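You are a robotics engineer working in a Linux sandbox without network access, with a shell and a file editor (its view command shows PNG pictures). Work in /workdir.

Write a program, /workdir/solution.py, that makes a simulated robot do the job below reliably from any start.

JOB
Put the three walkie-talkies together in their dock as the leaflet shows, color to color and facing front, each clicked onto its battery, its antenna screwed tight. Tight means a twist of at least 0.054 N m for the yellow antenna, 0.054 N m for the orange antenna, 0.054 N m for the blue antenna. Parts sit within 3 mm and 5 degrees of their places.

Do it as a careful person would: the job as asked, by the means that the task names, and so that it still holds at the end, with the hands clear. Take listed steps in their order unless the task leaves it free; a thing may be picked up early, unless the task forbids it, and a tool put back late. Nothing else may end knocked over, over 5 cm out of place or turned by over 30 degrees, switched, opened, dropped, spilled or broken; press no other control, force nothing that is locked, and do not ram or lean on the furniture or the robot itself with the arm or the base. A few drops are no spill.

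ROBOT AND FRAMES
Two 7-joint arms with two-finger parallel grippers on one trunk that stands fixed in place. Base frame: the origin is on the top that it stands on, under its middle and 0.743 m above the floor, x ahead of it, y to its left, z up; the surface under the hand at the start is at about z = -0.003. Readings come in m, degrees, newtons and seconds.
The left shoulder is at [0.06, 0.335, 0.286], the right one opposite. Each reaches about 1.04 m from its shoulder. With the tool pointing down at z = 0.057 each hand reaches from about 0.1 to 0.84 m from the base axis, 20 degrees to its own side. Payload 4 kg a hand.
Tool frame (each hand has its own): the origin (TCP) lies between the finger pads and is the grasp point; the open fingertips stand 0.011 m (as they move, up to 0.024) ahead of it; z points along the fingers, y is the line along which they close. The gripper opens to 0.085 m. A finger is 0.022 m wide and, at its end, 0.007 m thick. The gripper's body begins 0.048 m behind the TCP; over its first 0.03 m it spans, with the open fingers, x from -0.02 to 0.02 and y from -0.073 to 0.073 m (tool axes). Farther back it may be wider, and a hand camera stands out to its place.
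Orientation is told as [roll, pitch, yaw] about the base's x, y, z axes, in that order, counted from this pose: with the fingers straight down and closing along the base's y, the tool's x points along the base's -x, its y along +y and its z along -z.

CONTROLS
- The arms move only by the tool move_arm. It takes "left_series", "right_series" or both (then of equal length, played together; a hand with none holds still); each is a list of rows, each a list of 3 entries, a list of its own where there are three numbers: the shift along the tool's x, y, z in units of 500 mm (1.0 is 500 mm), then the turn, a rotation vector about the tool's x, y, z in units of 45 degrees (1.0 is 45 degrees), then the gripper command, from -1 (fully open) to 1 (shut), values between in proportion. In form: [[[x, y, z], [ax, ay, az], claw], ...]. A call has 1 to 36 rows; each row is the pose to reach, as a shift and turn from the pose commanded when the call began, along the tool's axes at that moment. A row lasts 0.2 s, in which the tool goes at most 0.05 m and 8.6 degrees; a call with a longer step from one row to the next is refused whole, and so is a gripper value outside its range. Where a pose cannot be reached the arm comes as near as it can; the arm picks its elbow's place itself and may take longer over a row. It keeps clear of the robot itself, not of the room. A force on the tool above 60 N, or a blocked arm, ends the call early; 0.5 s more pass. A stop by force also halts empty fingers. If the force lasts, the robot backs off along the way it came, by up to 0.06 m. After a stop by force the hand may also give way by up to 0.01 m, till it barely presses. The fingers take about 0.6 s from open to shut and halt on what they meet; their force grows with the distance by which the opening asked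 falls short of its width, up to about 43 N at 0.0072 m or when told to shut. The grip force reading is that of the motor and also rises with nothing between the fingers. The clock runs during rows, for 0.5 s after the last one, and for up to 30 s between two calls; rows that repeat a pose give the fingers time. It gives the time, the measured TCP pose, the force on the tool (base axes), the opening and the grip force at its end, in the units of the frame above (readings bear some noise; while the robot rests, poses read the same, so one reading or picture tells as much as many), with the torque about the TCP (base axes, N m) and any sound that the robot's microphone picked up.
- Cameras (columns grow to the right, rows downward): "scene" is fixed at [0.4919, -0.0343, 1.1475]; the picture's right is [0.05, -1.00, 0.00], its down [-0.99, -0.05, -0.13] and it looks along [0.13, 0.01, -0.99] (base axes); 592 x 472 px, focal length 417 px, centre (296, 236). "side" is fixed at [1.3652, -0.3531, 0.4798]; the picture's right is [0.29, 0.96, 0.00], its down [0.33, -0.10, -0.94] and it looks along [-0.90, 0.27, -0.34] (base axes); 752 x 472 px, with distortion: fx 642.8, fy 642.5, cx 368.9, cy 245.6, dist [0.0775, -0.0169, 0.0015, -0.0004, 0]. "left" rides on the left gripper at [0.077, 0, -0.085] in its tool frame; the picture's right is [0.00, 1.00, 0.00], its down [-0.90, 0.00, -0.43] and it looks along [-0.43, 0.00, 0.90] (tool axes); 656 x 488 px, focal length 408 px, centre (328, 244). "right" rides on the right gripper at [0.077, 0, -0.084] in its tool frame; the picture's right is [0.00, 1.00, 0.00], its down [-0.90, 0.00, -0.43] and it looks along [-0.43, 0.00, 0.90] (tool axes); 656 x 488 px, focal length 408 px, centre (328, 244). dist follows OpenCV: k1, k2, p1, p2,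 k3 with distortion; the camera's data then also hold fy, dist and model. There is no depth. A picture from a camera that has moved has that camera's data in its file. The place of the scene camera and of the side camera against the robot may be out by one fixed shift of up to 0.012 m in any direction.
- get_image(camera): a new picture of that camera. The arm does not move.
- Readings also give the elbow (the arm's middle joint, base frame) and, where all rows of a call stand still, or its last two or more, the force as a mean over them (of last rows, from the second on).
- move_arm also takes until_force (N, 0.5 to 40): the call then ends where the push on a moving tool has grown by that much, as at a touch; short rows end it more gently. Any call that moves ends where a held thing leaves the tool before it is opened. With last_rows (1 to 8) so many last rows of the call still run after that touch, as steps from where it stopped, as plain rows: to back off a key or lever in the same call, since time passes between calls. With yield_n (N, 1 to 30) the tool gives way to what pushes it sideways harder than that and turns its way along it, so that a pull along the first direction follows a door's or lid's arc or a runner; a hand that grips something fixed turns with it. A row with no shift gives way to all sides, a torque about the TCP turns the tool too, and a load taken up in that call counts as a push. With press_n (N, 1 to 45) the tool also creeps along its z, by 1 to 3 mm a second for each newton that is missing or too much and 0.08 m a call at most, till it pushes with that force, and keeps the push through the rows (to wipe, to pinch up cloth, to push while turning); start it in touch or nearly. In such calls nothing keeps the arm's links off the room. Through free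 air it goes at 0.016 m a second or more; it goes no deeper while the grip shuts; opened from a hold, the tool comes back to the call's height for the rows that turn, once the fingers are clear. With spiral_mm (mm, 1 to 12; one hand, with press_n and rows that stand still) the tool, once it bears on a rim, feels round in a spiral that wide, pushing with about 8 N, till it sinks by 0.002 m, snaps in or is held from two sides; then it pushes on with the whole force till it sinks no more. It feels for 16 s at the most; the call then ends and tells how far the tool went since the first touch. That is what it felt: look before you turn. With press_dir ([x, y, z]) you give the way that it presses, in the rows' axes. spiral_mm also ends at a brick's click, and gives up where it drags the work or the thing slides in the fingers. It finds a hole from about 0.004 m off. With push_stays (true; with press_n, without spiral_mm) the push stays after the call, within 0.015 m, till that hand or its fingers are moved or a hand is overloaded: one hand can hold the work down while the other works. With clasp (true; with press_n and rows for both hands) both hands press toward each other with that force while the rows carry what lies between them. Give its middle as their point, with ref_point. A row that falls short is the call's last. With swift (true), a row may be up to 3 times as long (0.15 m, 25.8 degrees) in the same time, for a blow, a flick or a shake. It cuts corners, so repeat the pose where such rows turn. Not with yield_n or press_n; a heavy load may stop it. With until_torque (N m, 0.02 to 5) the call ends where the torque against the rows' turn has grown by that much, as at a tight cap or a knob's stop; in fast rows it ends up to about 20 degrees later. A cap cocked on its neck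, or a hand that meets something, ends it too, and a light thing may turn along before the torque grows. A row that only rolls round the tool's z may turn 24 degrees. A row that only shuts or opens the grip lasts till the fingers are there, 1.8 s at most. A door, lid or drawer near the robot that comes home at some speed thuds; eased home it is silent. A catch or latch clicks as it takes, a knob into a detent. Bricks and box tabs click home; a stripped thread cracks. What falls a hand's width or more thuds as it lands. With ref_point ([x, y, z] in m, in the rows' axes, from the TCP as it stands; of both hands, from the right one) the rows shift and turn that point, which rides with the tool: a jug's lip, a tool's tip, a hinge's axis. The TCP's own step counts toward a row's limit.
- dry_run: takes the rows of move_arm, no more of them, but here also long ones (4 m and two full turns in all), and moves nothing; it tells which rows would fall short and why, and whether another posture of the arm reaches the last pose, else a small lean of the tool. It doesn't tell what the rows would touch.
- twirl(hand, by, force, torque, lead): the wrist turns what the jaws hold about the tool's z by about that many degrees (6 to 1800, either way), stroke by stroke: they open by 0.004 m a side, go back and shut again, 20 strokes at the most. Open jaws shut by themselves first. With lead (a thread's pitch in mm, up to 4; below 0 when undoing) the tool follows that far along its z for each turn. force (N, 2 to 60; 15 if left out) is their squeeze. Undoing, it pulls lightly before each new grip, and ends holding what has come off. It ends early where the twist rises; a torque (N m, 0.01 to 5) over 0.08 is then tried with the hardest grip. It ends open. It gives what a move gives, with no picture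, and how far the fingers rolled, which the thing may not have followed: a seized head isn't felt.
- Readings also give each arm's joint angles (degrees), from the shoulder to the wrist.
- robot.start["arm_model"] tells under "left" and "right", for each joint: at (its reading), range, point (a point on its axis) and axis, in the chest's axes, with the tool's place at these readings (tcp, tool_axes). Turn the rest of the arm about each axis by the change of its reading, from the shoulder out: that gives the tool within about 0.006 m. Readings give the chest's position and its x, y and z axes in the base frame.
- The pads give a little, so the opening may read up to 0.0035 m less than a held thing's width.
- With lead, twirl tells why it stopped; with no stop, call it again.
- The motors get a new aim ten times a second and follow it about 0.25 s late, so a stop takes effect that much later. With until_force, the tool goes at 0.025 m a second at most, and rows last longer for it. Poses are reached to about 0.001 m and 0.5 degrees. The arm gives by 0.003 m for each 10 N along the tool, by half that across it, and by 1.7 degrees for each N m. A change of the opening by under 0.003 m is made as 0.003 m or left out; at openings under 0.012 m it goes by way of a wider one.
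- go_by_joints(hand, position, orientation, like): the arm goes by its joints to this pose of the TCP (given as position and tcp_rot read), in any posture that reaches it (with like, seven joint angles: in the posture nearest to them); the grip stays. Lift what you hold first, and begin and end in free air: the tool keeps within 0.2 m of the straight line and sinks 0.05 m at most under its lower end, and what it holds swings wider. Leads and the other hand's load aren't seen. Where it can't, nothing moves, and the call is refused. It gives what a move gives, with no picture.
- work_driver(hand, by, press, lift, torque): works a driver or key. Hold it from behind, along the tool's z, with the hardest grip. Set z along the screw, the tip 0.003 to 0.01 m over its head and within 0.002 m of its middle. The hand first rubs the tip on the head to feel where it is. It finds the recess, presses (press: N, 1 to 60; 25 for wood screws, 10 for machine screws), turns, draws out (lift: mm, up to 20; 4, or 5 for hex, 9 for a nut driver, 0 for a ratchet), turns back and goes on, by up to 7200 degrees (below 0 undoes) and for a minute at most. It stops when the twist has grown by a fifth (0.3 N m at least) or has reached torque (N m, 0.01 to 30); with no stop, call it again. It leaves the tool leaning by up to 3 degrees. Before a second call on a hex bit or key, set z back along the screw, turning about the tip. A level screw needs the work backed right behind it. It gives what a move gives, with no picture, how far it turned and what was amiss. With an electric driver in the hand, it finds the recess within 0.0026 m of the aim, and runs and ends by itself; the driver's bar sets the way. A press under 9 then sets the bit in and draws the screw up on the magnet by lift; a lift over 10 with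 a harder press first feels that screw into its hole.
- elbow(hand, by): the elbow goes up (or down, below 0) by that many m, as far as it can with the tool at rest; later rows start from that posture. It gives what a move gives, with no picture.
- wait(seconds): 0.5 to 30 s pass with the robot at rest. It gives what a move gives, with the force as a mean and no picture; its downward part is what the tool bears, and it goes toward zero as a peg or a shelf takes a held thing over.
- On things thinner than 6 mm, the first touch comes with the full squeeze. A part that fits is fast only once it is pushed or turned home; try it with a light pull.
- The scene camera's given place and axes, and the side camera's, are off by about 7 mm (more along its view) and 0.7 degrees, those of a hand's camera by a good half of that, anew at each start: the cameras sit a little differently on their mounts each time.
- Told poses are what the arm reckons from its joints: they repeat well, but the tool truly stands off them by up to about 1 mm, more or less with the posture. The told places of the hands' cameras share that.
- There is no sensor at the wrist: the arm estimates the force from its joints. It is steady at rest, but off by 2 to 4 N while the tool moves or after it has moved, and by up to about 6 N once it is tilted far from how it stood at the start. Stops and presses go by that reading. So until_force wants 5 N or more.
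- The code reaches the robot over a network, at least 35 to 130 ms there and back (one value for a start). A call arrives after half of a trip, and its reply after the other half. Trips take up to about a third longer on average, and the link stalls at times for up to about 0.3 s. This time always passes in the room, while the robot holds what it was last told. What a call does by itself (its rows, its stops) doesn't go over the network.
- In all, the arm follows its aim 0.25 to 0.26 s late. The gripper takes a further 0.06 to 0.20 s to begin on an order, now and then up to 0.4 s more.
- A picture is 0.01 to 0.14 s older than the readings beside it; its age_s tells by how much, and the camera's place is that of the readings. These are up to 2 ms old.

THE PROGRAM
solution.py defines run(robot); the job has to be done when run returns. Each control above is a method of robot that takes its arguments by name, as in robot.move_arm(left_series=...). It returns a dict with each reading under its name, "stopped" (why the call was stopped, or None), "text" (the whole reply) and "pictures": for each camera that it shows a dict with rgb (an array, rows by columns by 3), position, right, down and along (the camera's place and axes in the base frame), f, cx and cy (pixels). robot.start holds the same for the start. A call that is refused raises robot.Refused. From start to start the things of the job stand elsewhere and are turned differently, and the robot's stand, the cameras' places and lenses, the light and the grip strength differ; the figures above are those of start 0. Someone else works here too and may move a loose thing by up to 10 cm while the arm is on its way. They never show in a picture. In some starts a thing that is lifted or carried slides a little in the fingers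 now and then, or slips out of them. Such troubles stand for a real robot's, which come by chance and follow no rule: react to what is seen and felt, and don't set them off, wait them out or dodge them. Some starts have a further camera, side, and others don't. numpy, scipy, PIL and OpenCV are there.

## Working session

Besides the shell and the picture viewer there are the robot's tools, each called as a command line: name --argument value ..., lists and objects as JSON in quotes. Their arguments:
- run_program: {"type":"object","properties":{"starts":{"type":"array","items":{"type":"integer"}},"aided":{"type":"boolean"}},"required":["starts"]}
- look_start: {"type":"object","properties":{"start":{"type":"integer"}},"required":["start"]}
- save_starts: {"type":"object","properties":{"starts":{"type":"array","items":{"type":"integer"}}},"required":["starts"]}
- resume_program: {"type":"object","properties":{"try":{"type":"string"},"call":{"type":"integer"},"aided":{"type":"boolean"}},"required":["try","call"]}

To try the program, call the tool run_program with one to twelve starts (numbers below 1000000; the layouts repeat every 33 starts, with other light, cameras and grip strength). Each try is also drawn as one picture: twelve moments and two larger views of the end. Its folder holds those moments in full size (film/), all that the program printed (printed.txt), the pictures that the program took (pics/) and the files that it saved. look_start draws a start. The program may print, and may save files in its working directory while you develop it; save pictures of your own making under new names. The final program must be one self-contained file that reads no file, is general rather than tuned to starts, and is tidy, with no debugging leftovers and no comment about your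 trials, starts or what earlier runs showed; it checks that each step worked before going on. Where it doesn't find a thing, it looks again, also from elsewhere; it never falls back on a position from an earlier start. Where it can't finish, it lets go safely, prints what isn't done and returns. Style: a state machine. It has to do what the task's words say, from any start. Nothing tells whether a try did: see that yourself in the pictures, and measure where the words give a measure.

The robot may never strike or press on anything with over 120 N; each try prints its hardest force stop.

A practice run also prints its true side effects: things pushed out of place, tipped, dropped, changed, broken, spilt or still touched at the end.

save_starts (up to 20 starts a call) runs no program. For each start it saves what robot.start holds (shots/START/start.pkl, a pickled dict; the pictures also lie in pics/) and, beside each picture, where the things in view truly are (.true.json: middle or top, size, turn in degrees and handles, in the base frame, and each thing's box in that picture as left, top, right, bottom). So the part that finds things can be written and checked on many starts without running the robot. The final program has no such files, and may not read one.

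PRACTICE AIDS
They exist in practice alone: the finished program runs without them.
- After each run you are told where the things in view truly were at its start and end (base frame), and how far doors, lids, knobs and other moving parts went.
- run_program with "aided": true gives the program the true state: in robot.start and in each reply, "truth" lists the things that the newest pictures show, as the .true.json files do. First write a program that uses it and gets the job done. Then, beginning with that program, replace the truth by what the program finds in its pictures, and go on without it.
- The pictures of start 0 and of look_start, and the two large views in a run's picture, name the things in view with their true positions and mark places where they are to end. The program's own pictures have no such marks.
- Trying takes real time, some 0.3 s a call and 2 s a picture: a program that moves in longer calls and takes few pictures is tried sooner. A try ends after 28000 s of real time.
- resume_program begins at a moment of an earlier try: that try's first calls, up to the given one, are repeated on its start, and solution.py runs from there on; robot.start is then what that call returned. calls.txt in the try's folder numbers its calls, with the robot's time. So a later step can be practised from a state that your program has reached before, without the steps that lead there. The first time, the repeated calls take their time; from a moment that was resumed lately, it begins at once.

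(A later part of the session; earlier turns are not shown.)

```bash
cd /workdir && cat dev/src/50_scene.py dev/src/60_plan.py
```

```text
# ---------------------------------------------------------------- what is known

PARTS = list(itertools.product(KINDS, COLOURS))
BENEATH = dict(zip(PARTS[3:], PARTS))
SEATS = {"battery": (0, 0, 0), "radio": (0, 0, BATTERY_HEIGHT),
         "antenna": (STUD_X, 0, BATTERY_HEIGHT + RADIO_HEIGHT + 0.0005)}
SLIDING = np.array([0.0003, 0.0003, 0.006, 0.004, 0.004, 0.004])
SWINGING = np.array([0.004, 0.0003, 0.004, 0.004, 0.1, 0.004])
DOCK_DRIFT = np.array([0.004, 0.004, 0, 0, 0, 0.03])
SEAT_PLAY = np.array([0.002, 0.002, 0, 0, 0, 0.02])
FAIR_FIT = 0.62
CARRY_HEIGHT, BERTH = 0.047, 0.02


class Scene:
    """Where things are. A part is loose, held, seated in the dock, or else not found."""

    def __init__(self, arms):
        self.dock = self.leaflet = self.held = self.in_hand = self.table_tint = None
        self.loose, self.seated, self.last_seen, self.holders = {}, set(), {}, {}
        self.fixtures = [Block(np.eye(4), (-0.1, -0.06, 0), (0.06, 0.06, 1))]
        self.fixtures += [Block(shift(arm.shoulder), (-0.06, -0.06, -0.3), (0.06, 0.06, 0.1)) for arm in arms]
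        self.arms, self.headroom = arms, LEAFLET_HEIGHT + 0.025
        self.bare, self.inland, self.bad_spots = np.zeros((MAP_CELLS, MAP_CELLS), bool), None, []

    @property
    def level(self):
        return self.dock.pose[2, 3] - DOCK_HEIGHT if self.dock else 0.0

    def beside_dock(self, x, y):
        return apply(self.dock.pose, np.array([[x, y, -0.01]]))[0]

    def in_seat(self, key):
        kind, colour = key
        pose = self.dock.pose @ shift([POCKET_X[colour], 0, -POCKET_DEPTH]) @ shift(SEATS[kind])
        return Thing(kind, colour, pose, self.dock.pose[2, 3])

    def things(self, but=None):
        known = [self.dock, self.leaflet, self.held, *self.loose.values(), *map(self.in_seat, self.seated)]
        return [thing for thing in known if thing and thing.key != but]

    def blocks(self, but=None):
        return [thing.block() for thing in self.things(but) if thing not in (self.leaflet, self.held)]

    def fence_leaflet(self, doubt):
        half, step = LEAFLET_HALF + doubt, LEAFLET_HEIGHT / 6
        fence = [Block(self.leaflet.pose, (-half, LEAFLET_RUN * height, 0), (half, LEAFLET_DEPTH, height + step))
                 for height in step * np.arange(6)]
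        self.fixtures += fence
        for arm in self.arms:
            arm.fence = fence

    def lifted(self, track, balls):
        """The track, raised so that the balls pass over all things; its ends go straight up and down."""
        way = track.copy()
        if self.held:
            way[:, 2, 3] = track[[0, -1], 2, 3].min()
        centres, radii = apply(way, balls[:, :3]), balls[:, 3]
        from_ends = np.minimum(*(np.linalg.norm((centres - end)[..., :2], axis=-1) for end in centres[[0, -1]]))
        berth = radii + np.minimum(0.6 * from_ends, BERTH)
        lowest = np.full(berth.shape, self.level + (CARRY_HEIGHT if self.held else self.headroom))
        for block in self.fixtures + self.blocks():
            lowest = np.maximum(lowest, np.where(block.distance_in_plan(centres) < berth, block.top + BERTH, -1))
        heights = way[:, 2, 3] + np.maximum(lowest + radii - centres[..., 2], 0).max(1)
        heights = maximum_filter1d(heights, 3)
        heights[[0, -1]] = np.maximum(heights, track[:, 2, 3])[[0, -1]]
        way[:, 2, 3] = np.minimum(np.maximum.accumulate(heights), np.maximum.accumulate(heights[::-1])[::-1])
        return np.concatenate([track[:1], way, track[-1:]])

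    def cost_of(self, way):
        """Its length; with a part in the hand, weighted by how far and where that could fall."""
        places, weights = way[:, :3, 3], 1
        if self.held:
            weights = (places[1:, 2] - self.level) ** 2 * (1 + 10 * self.brink(places[1:]) ** 2)
        return np.sum(weights * np.linalg.norm(np.diff(places, axis=0), axis=1))

    def notice(self, view, expected=None):
        """Bring all that the view shows up to date; the expected part has to be in it."""
        if self.held:
            self.follow_held(view)
        self.follow_dock(view)
        self.map_bare_table(view)
        confirmed = self.seated | {self.held and self.held.key}
        for key, part in list(self.loose.items()):
            if key == expected or share_in_view(view, part, self.things(key)) > 0.75:
                if settle(view, part, self.things(key)) > FAIR_FIT:
                    confirmed.add(key)
                else:
                    del self.loose[key]
        for colour in COLOURS:
            for part in spot_parts(view, colour, self.dock, self.things()):
                if part.key not in confirmed:
                    confirmed.add(part.key)
                    self.loose[part.key] = part
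        for key in confirmed & set(self.loose):
            part = self.loose[key]
            self.ground(view, part)
            self.last_seen[key] = part.middle
            if part.kind != "antenna":
                weigh_sides(view, part, self.things(key))
            elif part.sunk_to > self.level + HOLDER_HEIGHT:
                self.holders[key] = Block(part.pose, (-0.012, -0.012, 0), (0.012, 0.012, HOLDER_HEIGHT))

    def ground(self, view, part):
        """Tell by the colour round its foot whether a part rests on the table or on a tray."""
        block, ring = part.block(), map_points(self.level)
        if abs(block.bottom - self.level) > 0.008 or np.abs(part.pose[2, :3]).max() < 0.995:
            return
        pixels = view.project(ring[np.abs(block.distance(ring) - 0.016) < 0.008])
        pixels = pixels[view.shows(pixels)].round().astype(int)
        columns, rows = pixels[draw(view, self.things())[1][pixels[:, 1], pixels[:, 0]] == 0].T
        if len(rows) > 30:
            if np.median((tint_of(view.rgb[rows, columns]) - 0.6 * self.table_tint) @ self.table_tint) > 0:
                floor, part.sunk_to = self.level, -np.inf
            else:
                floor = self.level + TRAY_FLOOR
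            view.raise_along_ray(part, floor - block.bottom)
            settle(view, part, self.things(part.key))

    def follow_held(self, view):
        """Fit the held part: it may slide down in the fingers and, less readily, swing in them."""
        part, hand, others = self.held, view.arm.pose, self.things(self.held.key)
        slid, mark = fit_near(view, part, others, SLIDING, np.outer(np.arange(6) * 0.01, -Z))
        swung = part.at(slid.pose)
        refine(swung, [view], others, SWINGING, (24, 10, 4, 3), axes=hand)
        better = grade(view, swung, others) > mark + 0.5 * gap(slid.pose, swung.pose)[1]
        part.pose = swung.pose if better else slid.pose
        self.in_hand = between(hand, part.pose)

    def follow_dock(self, view):
        """Fit the dock anew if the view is from right over it or shows most of it."""
        dock, others = self.dock, self.things(self.dock.key)
        overhead = dock.block().distance_in_plan(view.arm.pose[:3, 3]) < 0.03
        if share_in_view(view, dock, others) > (0.1 if overhead else 0.7):
            offsets = np.outer((0, 0.009, -0.009, 0.02, -0.02), dock.pose[:3, 0])
            fit, mark = fit_near(view, dock, others, DOCK_DRIFT, offsets)
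            if mark > GOOD_FIT:
                self.dock = fit
            elif not any(self.sees_seated(view, key) for key in self.seated):
                raise DockMoved("the dock is not where it was")

    def accept_dock(self, view, dock):
        """Take a rough sighting as the dock if it can be fitted to the view."""
        former, best = self.dock, GOOD_FIT
        if former:
            view.raise_along_ray(dock, former.middle[2] - dock.middle[2])
        found = former
        for aside in (0, 0.02, -0.02):
            self.dock = fit = dock.at(dock.pose @ shift(Y * aside))
            for reach in (14, 8, 8, 3):
                refine(fit, [view], self.things(fit.key), [0.02, 0.02, 0 if former else 0.01, 0, 0, 0.1], [reach])
            mark = grade(view, fit, self.things(fit.key))
            if mark > best and share_in_view(view, fit, []) > 0.7:
                found, best = fit, mark
        self.dock = found
        return found is not former

    def sees_seated(self, view, key):
        """Whether the view shows the part in its seat, None if it can't tell. The dock is centred on it."""
        part, others = self.in_seat(key), self.things(key)
        share = share_in_view(view, part, others)
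        fit, mark = fit_near(view, part, others, SEAT_PLAY)
        mark *= gap(fit.pose, part.pose)[0] < 0.008
        if share > 0.2 and mark > GOOD_FIT:
            self.dock.pose = shift(fit.middle - part.middle) @ self.dock.pose
            return True
        return False if share > 0.5 and mark < FAIR_FIT else None

    def map_bare_table(self, view):
        """Mark the cells that have the table's colour, and how far inside its outline each cell lies."""
        tint, shown = plan_view(view, tint_of(view.rgb), self.level)
        if self.table_tint is None:
            beside = np.abs(self.dock.block().distance(map_points(self.level)) - 0.04) < 0.02
            self.table_tint = np.median(tint[shown & beside], axis=0)
        tolerance = max(0.06, 0.45 * np.linalg.norm(self.table_tint))
        self.bare |= shown & (np.linalg.norm(tint - self.table_tint, axis=-1) < tolerance)
        top = cv2.morphologyEx(np.uint8(self.bare), cv2.MORPH_OPEN, np.ones((9, 9), np.uint8))
        top[self.dock.block().distance_in_plan(map_points(0)) == 0] = 1
        cv2.fillConvexPoly(top, cv2.convexHull(cv2.findNonZero(top)), 1)
        self.inland = cv2.distanceTransform(top, cv2.DIST_L2, 5) * CELL

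    def brink(self, places):
        """From 0 for places well inside the table that has been seen, to 1 at its edge."""
        cells = (places[None, :, 1::-1] - MAP_CORNER[::-1]) / CELL
        return ramp(sample(self.inland, cells)[0], 0.2, 0.03)

    def free_spots(self, near):
        """A few places of bare table, well apart, on the way from a point to the dock."""
        room = cv2.distanceTransform(np.uint8(self.bare), cv2.DIST_L2, 5) * CELL
        places = map_points(self.level)[room > 0.06]
        for block in self.fixtures + self.blocks() + self.bad_spots:
            places = places[block.distance(places) > 0.07]
        places = places[np.linalg.norm(places - self.dock.middle, axis=1) < 0.42]
        for _ in range(6):
            if len(places):
                detour = sum(np.linalg.norm(places - end, axis=1) ** 2 for end in (near, self.dock.middle))
                detour += 0.06 * self.brink(places)
                yield places[detour.argmin()]
                places = places[np.linalg.norm(places - places[detour.argmin()], axis=1) > 0.1]


# ---------------------------------------------------------------- planning

# `pose` is the tool's in the part's frame.
Grasp = namedtuple("Grasp", "name pose width tilt cost")
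# One pick and place. `stop` is where the part is set down, or None if it goes into its seat.
Hop = namedtuple("Hop", "cost key arm grasp stop")


def grasps_of(part):
    """Grasps across the part's width and depth, tilted from straight down to level."""
    grasps, top = [], part.body[2] - 0.026
    for spin in range(0, 360, 30 if part.kind == "antenna" else 90):
        width = part.body[0 if spin % 180 else 1]
        for tilt in (0, 15, -15, 30, -30, 45, -45, 60, -60, 90, -90):
            for height in (top, part.body[2] / 2, 0.02) if abs(tilt) == 90 else (top,):
                depth = np.interp(abs(tilt), (45, 90), (-0.003, 0.0055)) - fingertip_lead(width)
                pose = (shift(Z * height) @ turn(Z * spin * DEG) @ TOOL_DOWN
                        @ turn(Y * tilt * DEG) @ shift(Z * depth))
                grasps.append(Grasp((spin, tilt, height), pose, width, abs(tilt), 10 * width))
    return grasps


def hold_costs(scene, arms, part, poses, grasps):
    """What it costs to hold the part, by arm, pose and grasp: infinite where it can't be done."""
    blocks = scene.fixtures + scene.blocks(part.key) + list(scene.holders.values())
    costs = np.full((len(arms), len(poses), len(grasps)), np.inf)
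    for column, grasp in enumerate(grasps):
        tools, balls = poses @ grasp.pose, hand_balls(grasp.width + FINGER_PLAY)
        balls[balls[:, 3] > 0.02, 3] += 0.008
        lowest = (apply(tools, balls[:, :3])[..., 2] - balls[:, 3])[:, balls[:, 3] > 0.012].min(1)
        rows = np.flatnonzero((tools[:, 2, 2] < -0.45) & (np.abs(tools[:, 2, 1]) < 0.4)
                              & (lowest > scene.level + TRAY_RIM + 0.005))
        tools = tools[rows]
        stages = np.array([tools, tools @ shift(-Z * 0.02), tools @ shift(-Z * STAND_OFF),
                           shift(Z * 0.11) @ tools])
        room = clearance(stages, balls, blocks).min(0)
        common = np.where(room > 0, 2 * ramp(room, 0.006, 0) ** 2, np.inf) + 2 * (1 + tools[:, 2, 2])
        for layer, arm in enumerate(arms):
            costs[layer, rows, column] = common + arm.strain(stages).max(0)
    return costs


def plan(scene, arms, part, surcharge):
    """The first hop of the cheapest way from the part's place into its seat, or None.

    `surcharge(arm, grasp)` adds to the cost of that first hop.
    """
    grasps, yaws = grasps_of(part), np.arange(0, 360, 30) * DEG
    seat = scene.in_seat(part.key).pose
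    seats = [seat @ turn(Z * yaw) for yaw in (yaws if part.kind == "antenna" else [0])]
    lying = [face for face in FACES[1:] if turn(face)[2, :3] @ part.pose[2, :3] > 0.7]
    stops = [resting(part, face, yaw, spot, scene.level)
             for spot in scene.free_spots(part.middle) for face in [FACES[0], *lying] for yaw in yaws]
    poses = np.array([part.pose, *stops, *seats])
    holding = hold_costs(scene, arms, part, poses, grasps)
    taking = holding + [grasp.cost for grasp in grasps]
    holding[:, -len(seats):] += [(grasp.tilt / 20) ** 2 if grasp.tilt <= 45 else np.inf for grasp in grasps]

    stopover = (8 if part.kind == "antenna" else 2) + scene.brink(poses[:, :3, 3]) + 2 * sum(
        np.linalg.norm(poses[:, :3, 3] - end[:3, 3], axis=1) for end in (part.pose, seat))
    to_go = np.r_[np.full(1 + len(stops), np.inf), np.zeros(len(seats))]
    for _ in range(3):
        onward = (holding + to_go[:, None]).min(1, keepdims=True)
        to_go[1:-len(seats)] = ((taking + onward).min((0, 2)) + stopover)[1:-len(seats)]
    first = np.array([[surcharge(arm, grasp) for grasp in grasps] for arm in arms])
    totals = holding + to_go[:, None] + (first if part is scene.held else first + taking[:, 0])[:, None]
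    layer, row, column = np.unravel_index(totals.argmin(), totals.shape)
    if np.isinf(totals.min()):
        return None
    return Hop(totals.min(), part.key, arms[layer], grasps[column], poses[row] if row <= len(stops) else None)


def viewpoints(scene, arm, target, distance, lean):
    """Tool poses from which the arm's camera sees the target from that far, and their costs."""
    sideways = np.cross(unit((target - arm.shoulder) * [1, 1, 0]), Z)
    aim = turn(lean) @ shift(-apply(arm.lens, np.array([[0, -0.08 * distance, distance]]))[0])
    tilts, yaws = np.array(list(itertools.product((0, 15, -15, 30, 45), range(0, 360, 15)))).T * DEG
    poses = np.array([shift(target) @ turn(sideways * tilt) @ turn(Z * yaw) @ TOOL_DOWN @ aim
                      for tilt, yaw in zip(tilts, yaws)])
    room = clearance(poses, hand_balls(WIDE_OPEN), scene.fixtures + scene.blocks())
    free = (room > 0.02) & (poses[:, 2, 3] > scene.level + scene.headroom)
    return poses, np.where(free, arm.strain(poses) + np.abs(tilts) / (15 * DEG), np.inf)


def roll_range(scene, arm, point, but):
    """A run of upright tool poses, 10 degrees apart, that the wrist can roll through with ease."""
    upright = shift(point) @ TOOL_DOWN
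    rolls = np.arange(-140, 141, 10) * DEG
    poses = np.array([upright @ turn(Z * (roll - arm.posture(upright).roll)) for roll in rolls])
    room = clearance(poses, hand_balls(0.03), scene.fixtures + scene.blocks(but))
    free = (room > 0.002) & np.isfinite(arm.strain(shift(Z * STAND_OFF) @ poses))
    runs = [np.arange(first, last) for first in range(len(rolls))
            for last in range(first, min(first + 15, len(rolls)) + 1) if free[first:last].all()]
    return poses[max(runs, key=lambda run: (len(run), -abs(rolls[run].sum())))]
```

```bash
cd /workdir && cat dev/src/70_hands.py
```

```text
# ---------------------------------------------------------------- moving and looking

class Hands:
    """Moves and looks with one arm at a time; the other waits aside."""

    def __init__(self, robot):
        self.robot = robot
        self.arms = [Arm(robot, side) for side in ("left", "right")]
        self.arm, self.grip_width = self.arms[0], 0.0
        self.scene = Scene(self.arms)

    def travel(self, arm, goal):
        """Make the arm the working one and take it to the goal; False if it does not get there."""
        if arm is not self.arm:
            self.park()
            self.arm = arm
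        self.straighten()
        return self.go(goal)

    def straighten(self):
        """Bring a sagging elbow up, and turn a shoulder round that stands back to front."""
        arm = self.arm
        if abs(arm.joints[2]) > 50 * DEG:
            arm.raise_elbow()
        if abs(arm.joints[2]) > 90 * DEG:
            _, heading, *_, yaw = arm.to_polar(arm.pose)
            if any(self.go(arm.from_polar([0.38, heading + aside, 0.12, 0, 0, np.clip(yaw, -1.5, 1.5)]))
                   for aside in (0, 0.6, -0.6)):
                arm.unwind(arm.pose)

    def go(self, goal):
        """Take the best free way to the goal; False if there is none or the arm falls short."""
        arm = self.arm
        balls, held = hand_balls(max(arm.opening, arm.asked_opening)), self.scene.held
        if held:
            points = np.array(list(itertools.product(*np.linspace(held.low, held.high, 4).T)))
            balls = np.vstack([balls, np.insert(apply(self.scene.in_hand, points), 3, 0.001, axis=1)])
        ways = [self.scene.lifted(track, balls) for track in arm.tracks(goal)]
        ways = [way for way in ways if arm.allows(way)]
        for way in sorted(ways, key=lambda way: self.scene.cost_of(way) * (1 + arm.rearing(way).mean()))[:5]:
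            if arm.can_follow(way):
                self.move([pose for before, pose in zip(way, way[1:-1]) if not np.allclose(before, pose)] + [goal])
                distance, angle = gap(arm.pose, goal)
                return distance < 0.006 and angle < 3 * DEG
        return False

    def move(self, poses, **options):
        went = self.arm.follow(poses, **options)
        self.check_hold()
        if not went:
            raise Setback(f"the {self.arm.side} arm was stopped: {self.arm.stopped}")

    def check_hold(self):
        scene, part = self.scene, self.scene.held
        if part:
            part.pose = self.arm.pose @ scene.in_hand
            scene.last_seen[part.key] = part.middle
            if self.arm.opening < self.grip_width - 0.007:
                self.put_down_here()
                raise Setback(f"the {part} slipped out of the grasp")

    def holds_squarely(self):
        return abs(self.arm.opening - self.grip_width) < 0.0025

    def park(self):
        arm = self.arm
        yaw = np.clip(arm.to_polar(arm.pose)[5], -1.5, 1.5)
        goals = [arm.from_polar([0.43, np.copysign(heading * DEG, arm.shoulder[1]), 0.1, 0, 0, yaw])
                 for heading in (60, 40, 80)]
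        if any(self.travel(arm, goal) for goal in goals):
            return
        self.move([shift(Z * (goals[0][2, 3] - arm.pose[2, 3])) @ arm.pose])
        arm.unwind(goals[0])
        if gap(arm.pose, goals[0])[0] > 0.05:
            raise Setback(f"the {arm.side} arm finds no way aside")

    def park_both(self):
        for self.arm in sorted(self.arms, key=lambda arm: arm is not self.arm):
            self.park()

    def photo(self, camera=None):
        picture = self.robot.get_image(camera=camera or self.arm.side)["pictures"]
        return View(picture[camera]) if camera else View(picture[self.arm.side], self.arm)

    def look(self, target, distance, arms, lean=(0, 0, 0), dislike=None):
        """A view of the target from the handiest pose, or None. `dislike` prices tool poses."""
        options = []
        for arm in [self.arm] if self.scene.held else arms:
            poses, costs = viewpoints(self.scene, arm, target, distance, np.multiply(lean, DEG))
            costs += [0.4 * gap(arm.pose, pose)[1] + 1.5 * (arm is not self.arm) for pose in poses]
            costs += dislike(poses) if dislike else 0
            options += [(cost, arm, pose) for cost, pose in zip(costs, poses) if np.isfinite(cost)]
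        for _, arm, pose in sorted(options, key=lambda option: option[0])[:24:4]:
            if not self.scene.held and arm.pose[2, 3] > self.scene.level + 0.07:
                arm.asked_opening = WIDE_OPEN
            if self.travel(arm, pose):
                return self.photo()
        return None

    def take(self, part, grasp):
        """From the stand-off, close the fingers on the part and lift it a little."""
        arm, goal = self.arm, part.pose @ grasp.pose
        self.move([goal @ shift(-Z * (STAND_OFF - 0.005))])
        if arm.feel_toward(goal, 10) and gap(arm.pose, goal)[0] > 0.004:
            raise Setback(f"the fingers met something on their way to the {part}")
        arm.set_fingers(0)
        if abs(arm.opening - grasp.width + 0.001) > 0.004:
            raise Setback(f"the fingers did not close squarely on the {part}")
        miss = step_of(between(arm.pose, goal)) * [1, 0, 1, 0, 1, 0]
        self.scene.in_hand, self.grip_width = nudge(miss) @ np.linalg.inv(grasp.pose), arm.opening
        self.scene.held, part.sunk_to = self.scene.loose.pop(part.key), -np.inf
        self.move([shift(Z * 0.024) @ arm.pose], stride=0.008)

    def hand_for(self, pose, height):
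        """The tool pose that has the held part that high above the pose."""
        return shift(Z * height) @ pose @ np.linalg.inv(self.scene.in_hand)

    def carry_over(self, pose, height):
        """Bring the held part that high over the pose and look at it; False if there is no way."""
        arrived = self.travel(self.arm, self.hand_for(pose, height))
        self.scene.notice(self.photo())
        return arrived

    def lower_onto(self, pose, height):
        """Bring the held part down from that height; returns how far above the pose it rests."""
        self.move([self.hand_for(pose, height - 0.002)])
        for force in (7, 12):
            self.arm.feel_toward(self.hand_for(pose, -0.006), force)
            self.check_hold()
            proud = self.scene.held.pose[2, 3] - pose[2, 3]
            if proud < 0.005:
                break
        return proud

    def has_caught(self):
        """Pull lightly; if the part beneath comes along, go back down and return True."""
        rest, lift = self.arm.pose, Z * 0.015
        self.move([shift(lift) @ rest], stride=0.005)
        view, part = self.photo(), self.scene.in_seat(BENEATH[self.scene.held.key])
        fit, _ = fit_near(view, part, self.scene.things(part.key), SEAT_PLAY, [0 * Z, lift])
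        caught = fit.middle[2] > part.middle[2] + lift[2] / 2
        if caught:
            self.move([rest], stride=0.005)
        return caught

    def stroke(self, start, angle, opening):
        """Grip an antenna in the start pose, turn it and let go; returns the twist that it held."""
        arm = self.arm
        self.move([start], stride=0.01)
        arm.set_fingers(opening)
        if arm.opening < ANTENNA_WIDTH - 0.003:
            raise Setback("the antenna is not between the fingers")
        self.move([start @ nudge([0, 0, THREAD_PITCH * angle / (2 * np.pi), 0, 0, angle])])
        loaded = arm.moment[2]
        arm.set_fingers(ANTENNA_WIDTH + FINGER_PLAY)
        return loaded - arm.moment[2]

    def let_go(self):
        self.arm.set_fingers(min(self.arm.opening + FINGER_PLAY + 0.002, WIDE_OPEN))
        self.scene.held = None

    def put_down_here(self):
        """Lower whatever is between the fingers until it rests, and let go."""
        arm, self.scene.held = self.arm, None
        if arm.opening > 0.005:
            arm.feel_toward(shift(Z * (self.scene.level - arm.pose[2, 3])) @ arm.pose, 6)
            self.let_go()
            arm.back_off()
```

```bash
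cd /workdir && cat dev/src/80_job.py
```

```text
# ---------------------------------------------------------------- the job

State = Enum("State", "CLEAR_VIEW FIND_DOCK FIND_LEAFLET CALIBRATE SURVEY CHOOSE SEARCH EXAMINE PICK "
                      "SET_DOWN INSERT CLICK SCREW CHECK RECOVER PUT_AWAY INSPECT WITHDRAW DONE")

# Wrist roll, distance and lean of the views of the dock that show how a hand's camera is mounted.
CALIBRATION_VIEWS = ((100, 0.28, (0, 0, 0)), (50, 0.21, (15, 0, 0)), (0, 0.26, (0, 22, 0)),
                     (-50, 0.21, (-15, 0, 0)), (-100, 0.19, (0, 0, 0)))
# How far above its seat a part meets the rim, and how far it rests before it is fastened.
RIM = {"battery": POCKET_DEPTH, "radio": PLUG_HEIGHT, "antenna": 0.009}
FIRST_REST = {"battery": 0.0, "radio": 0.0015, "antenna": 0.002}
AIMS = ((0, 0), (0, 0), (0.002, 0), (-0.002, 0), (0, 0.002), (0, -0.002))
SURE_MARGIN = 70e-6
# Where along a radio's top the fingertips press, and the hand's lean and yaw in degrees.
PRESSES, PRESSES_BESIDE_ANTENNA = ((-0.002, 0, 0), (-0.002, 0, 180)), ((0.004, 10, 0),)
PRESS_SPREAD, CLICK_FORCE, CLICKS = 0.014, 50, {"snap", "click"}
# The fingers slip on a tight antenna; in a long stroke they would lever the radio off its battery.
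FREE_RUN, LIGHT_GRIP, SURE_TWIST = THREAD_TURNS * 2 * np.pi - 15 * DEG, 0.009, 0.095
SHORT_STROKES = list(itertools.product([LIGHT_GRIP] * 3 + [0] * 4, (24, 12, 28, 16, 20)))
MOST_SETBACKS = 10


class Job:
    """The state machine: each state is the method of its name, which returns the next state."""

    def __init__(self, robot):
        self.robot, self.hands = robot, Hands(robot)
        self.scene = self.hands.scene
        self.arms, self.key, self.hop = [], None, None
        self.finished, self.abandoned = set(), set()
        self.setbacks, self.turned, self.grasps_tried = Counter(), Counter(), defaultdict(list)

    def run(self):
        state = State.CLEAR_VIEW
        while state is not State.DONE:
            try:
                state = getattr(self, state.name.lower())()
            except (Setback, self.robot.Refused) as setback:
                print(f"{state.name.lower()}: {setback}")
                state = self.after_setback(state, setback)
        missing = [f"{colour} {kind}" for kind, colour in PARTS if (kind, colour) not in self.finished]
        print(f"Not done: {', '.join(missing)}." if missing else "All three walkie-talkies are assembled.")

    def after_setback(self, state, setback):
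        if state is State.WITHDRAW:
            return State.DONE
        self.setbacks[self.key] += 1
        if self.setbacks[self.key] >= MOST_SETBACKS:
            if self.key is None or self.setbacks[self.key] > MOST_SETBACKS + 3:
                return State.WITHDRAW
            self.abandoned.add(self.key)
        return State.FIND_DOCK if isinstance(setback, DockMoved) else State.RECOVER

    def observe(self, target, distance, dislike=None):
        view = self.hands.look(target, distance, self.arms, dislike=dislike)
        if view:
            self.scene.notice(view)
        return view

    # -- getting to know the scene

    def clear_view(self):
        self.hands.park_both()
        return State.FIND_DOCK

    def find_dock(self):
        """Look with a hand camera where the fixed cameras hint at the dock, then all over the table."""
        scene, arms = self.scene, self.arms or self.hands.arms
        cameras = [name for name in self.robot.start["pictures"] if name in ("scene", "side")]
        hints = [spot_dock(self.hands.photo(name), scene.seated) for name in cameras]
        places = [dock.middle for _, dock in sorted(hints, key=lambda hint: -hint[0])]
        places += [np.array([x, y, 0]) for x in (0.45, 0.75, 0.2) for y in (0, 0.35, -0.35)]
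        if self.arms:
            places = [scene.dock.middle] + [p for p in places if np.linalg.norm(p - scene.dock.middle) < 0.3]
        for place in places:
            for distance in (0.36 if self.arms else 0.5, 0.45):
                view = self.hands.look(place, distance, arms)
                score, dock = spot_dock(view, scene.seated) if view else (0, None)
                if score > 0.4 and scene.accept_dock(view, dock):
                    return State.CHOOSE if self.arms else State.FIND_LEAFLET
                if score > 0.4:
                    place = dock.middle
        print("The dock was not found.")
        return State.WITHDRAW

    def find_leaflet(self):
        scene, points = self.scene, np.zeros((0, 3))
        if not any(len(roll_range(scene, arm, scene.dock.middle + Z * 0.15, None)) for arm in self.hands.arms):
            print("The dock stands too far away for a hand to get over it.")
            return State.WITHDRAW
        places = [scene.beside_dock(x, y) for y in (0.12, 0.3, -0.2) for x in (-0.25, 0.25)]
        for _ in range(6):
            place = places.pop(0)
            views = [self.hands.look(place + side * scene.dock.pose[:3, 0], 0.5, self.hands.arms)
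                     for side in (0.035, -0.035)]
            if all(views):
                points = np.vstack([points, common_points(*views)])
            seen_before = scene.leaflet
            scene.leaflet, doubt = spot_leaflet(points, scene.level)
            if scene.leaflet and (doubt < 0.06 or seen_before):
                scene.fence_leaflet(doubt)
                break
            if scene.leaflet:
                places.insert(0, scene.leaflet.pose[:3, 3] + Z * 0.03)
        scene.headroom = 0.112
        return State.CALIBRATE

    def calibrate(self):
        """Fit the dock and each hand camera's mounting and white to views from all round."""
        dock, self.arms = self.scene.dock, []
        for arm in sorted(self.hands.arms, key=lambda arm: arm is not self.hands.arm):
            way_round = np.copysign(DEG, arm.posture(arm.pose).roll)
            views = [self.hands.look(dock.pose[:3, 3], distance, [arm], lean,
                                     lambda poses: 3 * np.abs(arm.posture(poses).roll - roll * way_round))
                     for roll, distance, lean in CALIBRATION_VIEWS]
            if calibrate_camera(arm, [view for view in views if view], dock):
                self.arms.append(arm)
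        if not self.arms:
            raise DockMoved("neither hand gets good views of the dock")
        return State.SURVEY

    def survey(self):
        places = [self.scene.beside_dock(x, y) for x, y in ((-0.29, -0.05), (0, 0.08), (0.29, -0.05))]
        for place in sorted(places, key=lambda place: np.linalg.norm(place - self.hands.arm.shoulder)):
            self.observe(place, 0.36)
        return State.CHOOSE

    # -- one part after the other

    def choose(self):
        """Take the handiest part of the leaflet's present step, far seats rather than near ones."""
        scene = self.scene
        due = [key for key in PARTS if key not in self.finished | self.abandoned
               and (key not in BENEATH or BENEATH[key] in self.finished)]
        due = [scene.held.key] if scene.held else [key for key in due if key[0] == due[0][0]]
        if not due:
            return State.INSPECT
        for self.key in due:
            if self.key in self.abandoned:
                return State.PUT_AWAY
            if self.key in scene.seated:
                return self.fastening()
        for self.key in [] if scene.held else PARTS:
            if self.key not in {*scene.loose, *scene.seated, *self.abandoned}:
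                return State.SEARCH
        hops = [plan(scene, self.arms, scene.held or scene.loose[self.key], self.surcharge) for self.key in due]
        self.hop = min(filter(None, hops), default=self.hop, key=lambda hop: hop.cost - 3 * np.linalg.norm(
            scene.in_seat(hop.key).middle - scene.last_seen[self.key]))
        if not any(hops):
            if scene.held:
                return State.PUT_AWAY
            self.setbacks[self.key] += 3
            raise Setback(f"no hand can get at the {scene.loose.pop(self.key)}")
        self.key = self.hop.key
        return self.placing() if scene.held else State.PICK if self.is_sure() else State.EXAMINE

    def surcharge(self, arm, grasp):
        if self.scene.held:
            return 0 if arm is self.hop.arm and grasp.name == self.hop.grasp.name else np.inf
        tried = self.grasps_tried[self.key, arm]
        return 0.5 * (arm is not self.hands.arm) + 0.4 * len(tried) + 1.2 * tried.count(grasp.name)

    def is_sure(self):
        votes = self.scene.loose[self.key].votes
        return self.key[0] == "antenna" or votes[0] - votes[1:].max() > SURE_MARGIN

    def placing(self):
        return State.INSERT if self.hop.stop is None else State.SET_DOWN

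    def fastening(self):
        return {"battery": State.CHECK, "radio": State.CLICK, "antenna": State.SCREW}[self.key[0]]

    def search(self):
        """Look where the part or its like was last seen, then ever farther round the dock."""
        scene = self.scene
        seen = sorted(scene.last_seen, key=lambda key: (key != self.key, key[0] != self.key[0]))
        start = np.r_[scene.last_seen[seen[0]][:2], scene.level + 0.03] if seen else scene.dock.middle
        places = [scene.beside_dock(x, y) for x in (-0.44, -0.22, 0, 0.22, 0.44) for y in (-0.15, 0.05, 0.25)]
        places.sort(key=lambda place: np.linalg.norm(place - start))
        for place in [start, start, *places]:
            facing = self.hands.arm.pose[:3, 0]
            view = self.observe(place, 0.33, lambda poses: np.abs(poses[:, :3, 0] @ facing))
            if view and self.key not in scene.loose and scene.sees_seated(view, self.key):
                scene.seated.add(self.key)
            if self.key in {*scene.loose, *scene.seated}:
                return State.CHOOSE
        print(f"The {Thing(*self.key)} is nowhere to be seen.")
        self.abandoned.add(self.key)
        return State.CHOOSE

    def examine(self):
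        """Look from several sides until it is plain which way round the part is."""
        for angle in (0, 50, -50, 90):
            part = self.scene.loose[self.key]
            side = turn(Z * angle * DEG)[:3, :3] @ part.pose[:3, 1 if part.pose[2, 2] > 0.7 else 0]
            self.observe(part.middle, 0.21, lambda poses: -3 * np.abs(poses[:, :3, 0] @ side))
            if self.key not in self.scene.loose or self.is_sure():
                return State.CHOOSE
        raise Setback(f"can't tell the front of the {self.scene.loose.pop(self.key)} from its back")

    def pick(self):
        _, key, arm, grasp, _ = self.hop
        planned = self.scene.loose[key].pose
        self.grasps_tried[key, arm].append(grasp.name)
        arm.asked_opening = grasp.width + FINGER_PLAY
        if not self.hands.travel(arm, planned @ grasp.pose @ shift(-Z * STAND_OFF)):
            raise Setback(f"the {arm.side} hand finds no way to the {self.scene.loose[key]}")
        self.scene.notice(self.hands.photo(), expected=key)
        part = self.scene.loose.get(key)
        if part is None or np.any(np.greater(gap(planned, part.pose), (0.008, 8 * DEG))):
            self.grasps_tried[key, arm].pop()
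            raise Setback(f"the {Thing(*key)} is not where it was")
        self.hands.take(part, grasp)
        return self.placing()

    def set_down(self):
        part = self.scene.held
        if (not self.hands.carry_over(self.hop.stop, 0.025)
                or abs(self.hands.lower_onto(self.hop.stop, 0.025)) > 0.009):
            self.scene.bad_spots.append(Block(self.hop.stop, part.core, part.core))
            raise Setback(f"the {part} can't be set down at the place chosen")
        self.hands.let_go()
        self.scene.loose[self.key] = part
        self.hands.arm.back_off()
        self.scene.notice(self.hands.photo(), expected=self.key)
        self.setbacks[self.key] += 0.5
        if self.setbacks[self.key] > MOST_SETBACKS:
            self.abandoned.add(self.key)
        return State.CHOOSE

    def insert(self):
        scene, part = self.scene, self.scene.held
        twist = np.eye(4)
        if part.kind == "antenna":
            seats = np.array([scene.in_seat(self.key).pose @ turn(Z * yaw * DEG) for yaw in range(0, 360, 10)])
            rolls = self.hop.arm.posture(seats @ self.hop.grasp.pose).roll
            costs = hold_costs(scene, [self.hop.arm], part, seats, [self.hop.grasp]).ravel()
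            twist = between(seats[0], seats[np.argmin(costs + np.abs(rolls + 70 * DEG))])

        def seat():
            return scene.in_seat(self.key).pose @ twist

        hands, hover = self.hands, RIM[part.kind] + 0.011
        for x, y in AIMS if hands.carry_over(seat(), hover + 0.04) else ():
            hands.move([hands.hand_for(seat(), hover)] * 2, stride=0.015)
            view = hands.photo()
            scene.notice(view)
            if not hands.holds_squarely():
                break
            if self.key in BENEATH:
                scene.sees_seated(view, BENEATH[self.key])
            proud = hands.lower_onto(shift(scene.dock.pose[:3, :2] @ [x, y]) @ seat(), hover)
            if abs(proud - FIRST_REST[part.kind]) < 0.003 or part.kind == "antenna" and hands.has_caught():
                hands.let_go()
                scene.seated.add(self.key)
                self.turned[self.key] = 0
                return self.fastening()
            rise = seat()[2, 3] + hover + 0.004 - part.pose[2, 3]
            hands.move([shift(Z * rise) @ hands.arm.pose], stride=0.01)
        print(f"The {part} does not get into its seat; it is set down and taken anew.")
        self.setbacks[self.key] += 3
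        return State.PUT_AWAY

    def click(self):
        """Press on the radio's top with the fingertips, either side of knob and stud."""
        hands, radio = self.hands, self.scene.in_seat(self.key)
        hands.arm.back_off(0.05)
        presses = PRESSES_BESIDE_ANTENNA if ("antenna", radio.colour) in self.scene.seated else PRESSES
        tips = [shift([x, 0, RADIO_HEIGHT + 0.011 * lean * DEG]) @ turn(Y * lean * DEG) @ turn(Z * yaw * DEG)
                @ TOOL_DOWN @ shift(-Z * fingertip_lead(PRESS_SPREAD)) for x, lean, yaw in presses]
        _, arm, tip = min(((arm.strain(radio.pose @ tip) + gap(arm.pose, radio.pose @ tip)[1] / 3
                            + (arm is not hands.arm), arm, tip) for arm in self.arms for tip in tips),
                          key=lambda option: option[0])
        arm.asked_opening = PRESS_SPREAD
        if not hands.travel(arm, shift(Z * 0.02) @ radio.pose @ tip):
            raise Setback(f"no hand gets over the {radio}")
        self.confirm_seated()
        top = self.scene.in_seat(self.key).pose @ tip
        arm.heard.clear()
        if not arm.feel_toward(shift(-Z * 0.008) @ top) or gap(arm.pose, top)[0] > 0.005:
            raise Setback(f"the top of the {radio} is not at its height")
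        for _ in range(12):
            if arm.heard & CLICKS or arm.force[2] > CLICK_FORCE or not arm.follow([shift(-Z * 0.002) @ arm.pose]):
                break
        if not arm.heard & CLICKS:
            self.setbacks[self.key] += 3
            raise Setback(f"the {radio} was not heard to click")
        return State.CHECK

    def screw(self):
        """Run the antenna down its thread in long strokes, then go on in short ones until it holds."""
        hands, antenna = self.hands, self.scene.in_seat(self.key)
        point = (antenna.pose @ grasps_of(antenna)[0].pose)[:3, 3]
        arm, run = max(((arm, roll_range(self.scene, arm, point, self.key)) for arm in self.arms),
                       key=lambda option: len(option[1]) + 6 * (option[0] is hands.arm))
        if len(run) < 4:
            raise Setback(f"no hand has room to turn the {antenna}")
        if gap(arm.pose, run[0])[0] > 0.015 or arm.pose[2, 2] > -0.9:
            hands.arm.back_off()
            arm.asked_opening = ANTENNA_WIDTH + FINGER_PLAY
            if not hands.travel(arm, shift(Z * STAND_OFF) @ run[0]):
                raise Setback(f"no hand gets over the {antenna}")
            self.confirm_seated()
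        start = shift(self.scene.in_seat(self.key).middle - antenna.middle) @ run[0]
        while self.turned[self.key] < FREE_RUN:
            angle = np.clip(FREE_RUN - self.turned[self.key], 10 * DEG, (len(run) - 1) * 10 * DEG)
            self.turned[self.key] += angle
            hands.stroke(start, angle, LIGHT_GRIP)
        twists = []
        for opening, angle in SHORT_STROKES:
            twists.append(hands.stroke(start, angle * DEG, opening))
            if sum(twists[-5:]) / 5 > SURE_TWIST:
                print(f"The {antenna} holds a twist of {np.mean(twists[-5:]):.2f} N m.")
                return State.CHECK
        self.setbacks[self.key] += 3
        raise Setback(f"the {antenna} does not get tight")

    def confirm_seated(self):
        view, part = self.hands.photo(), self.scene.in_seat(self.key)
        self.scene.notice(view)
        if self.scene.sees_seated(view, self.key) is False:
            self.scene.seated.remove(self.key)
            raise Setback(f"the {part} is not in its seat")

    def check(self):
        arm = self.hands.arm
        arm.back_off(0.08)
        if "pop" in arm.heard:
            print(f"The {self.key[1]} radio has come off its battery.")
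            self.finished.discard(("radio", self.key[1]))
        arm.heard.clear()
        self.confirm_seated()
        self.finished.add(self.key)
        return State.CHOOSE

    # -- setbacks and the end

    def recover(self):
        """Get clear of what the hand was at."""
        arm = self.hands.arm
        if self.scene.held:
            self.hands.move([shift(Z * 0.03) @ arm.pose], stride=0.01)
        elif clearance(arm.pose, hand_balls(arm.opening), self.scene.blocks()) < 0.008:
            if arm.asked_opening < arm.opening - 0.002:
                self.hands.let_go()
            arm.back_off()
        return State.CHOOSE if self.arms else State.FIND_DOCK

    def put_away(self):
        """Set the held part down on the table."""
        scene, part = self.scene, self.scene.held
        stops = np.array([resting(part, face, yaw * DEG, spot, scene.level) for face in FACES
                          for spot in scene.free_spots(part.middle) for yaw in range(0, 360, 30)])
        costs = hold_costs(scene, [self.hop.arm], part, stops.reshape(-1, 4, 4), [self.hop.grasp])
        if np.isinf(costs).all():
            raise Setback(f"there is no place to set the {part} down")
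        self.hop = self.hop._replace(stop=stops[costs.argmin()])
        return State.SET_DOWN

    def inspect(self):
        """Look at the whole dock from its front."""
        self.key, front = None, -self.scene.dock.pose[:3, 1]
        view = self.observe(self.scene.dock.middle + Z * 0.1, 0.32, lambda poses: -2 * poses[:, :3, 0] @ front)
        amiss = {key for key in self.finished if view and self.scene.sees_seated(view, key) is False}
        if amiss:
            self.finished -= amiss
            raise Setback(f"not in place: {', '.join(str(Thing(*key)) for key in amiss)}")
        return State.WITHDRAW

    def withdraw(self):
        if self.scene.held:
            self.hands.put_down_here()
        self.hands.park_both()
        return State.DONE


def run(robot):
    Job(robot).run()
```

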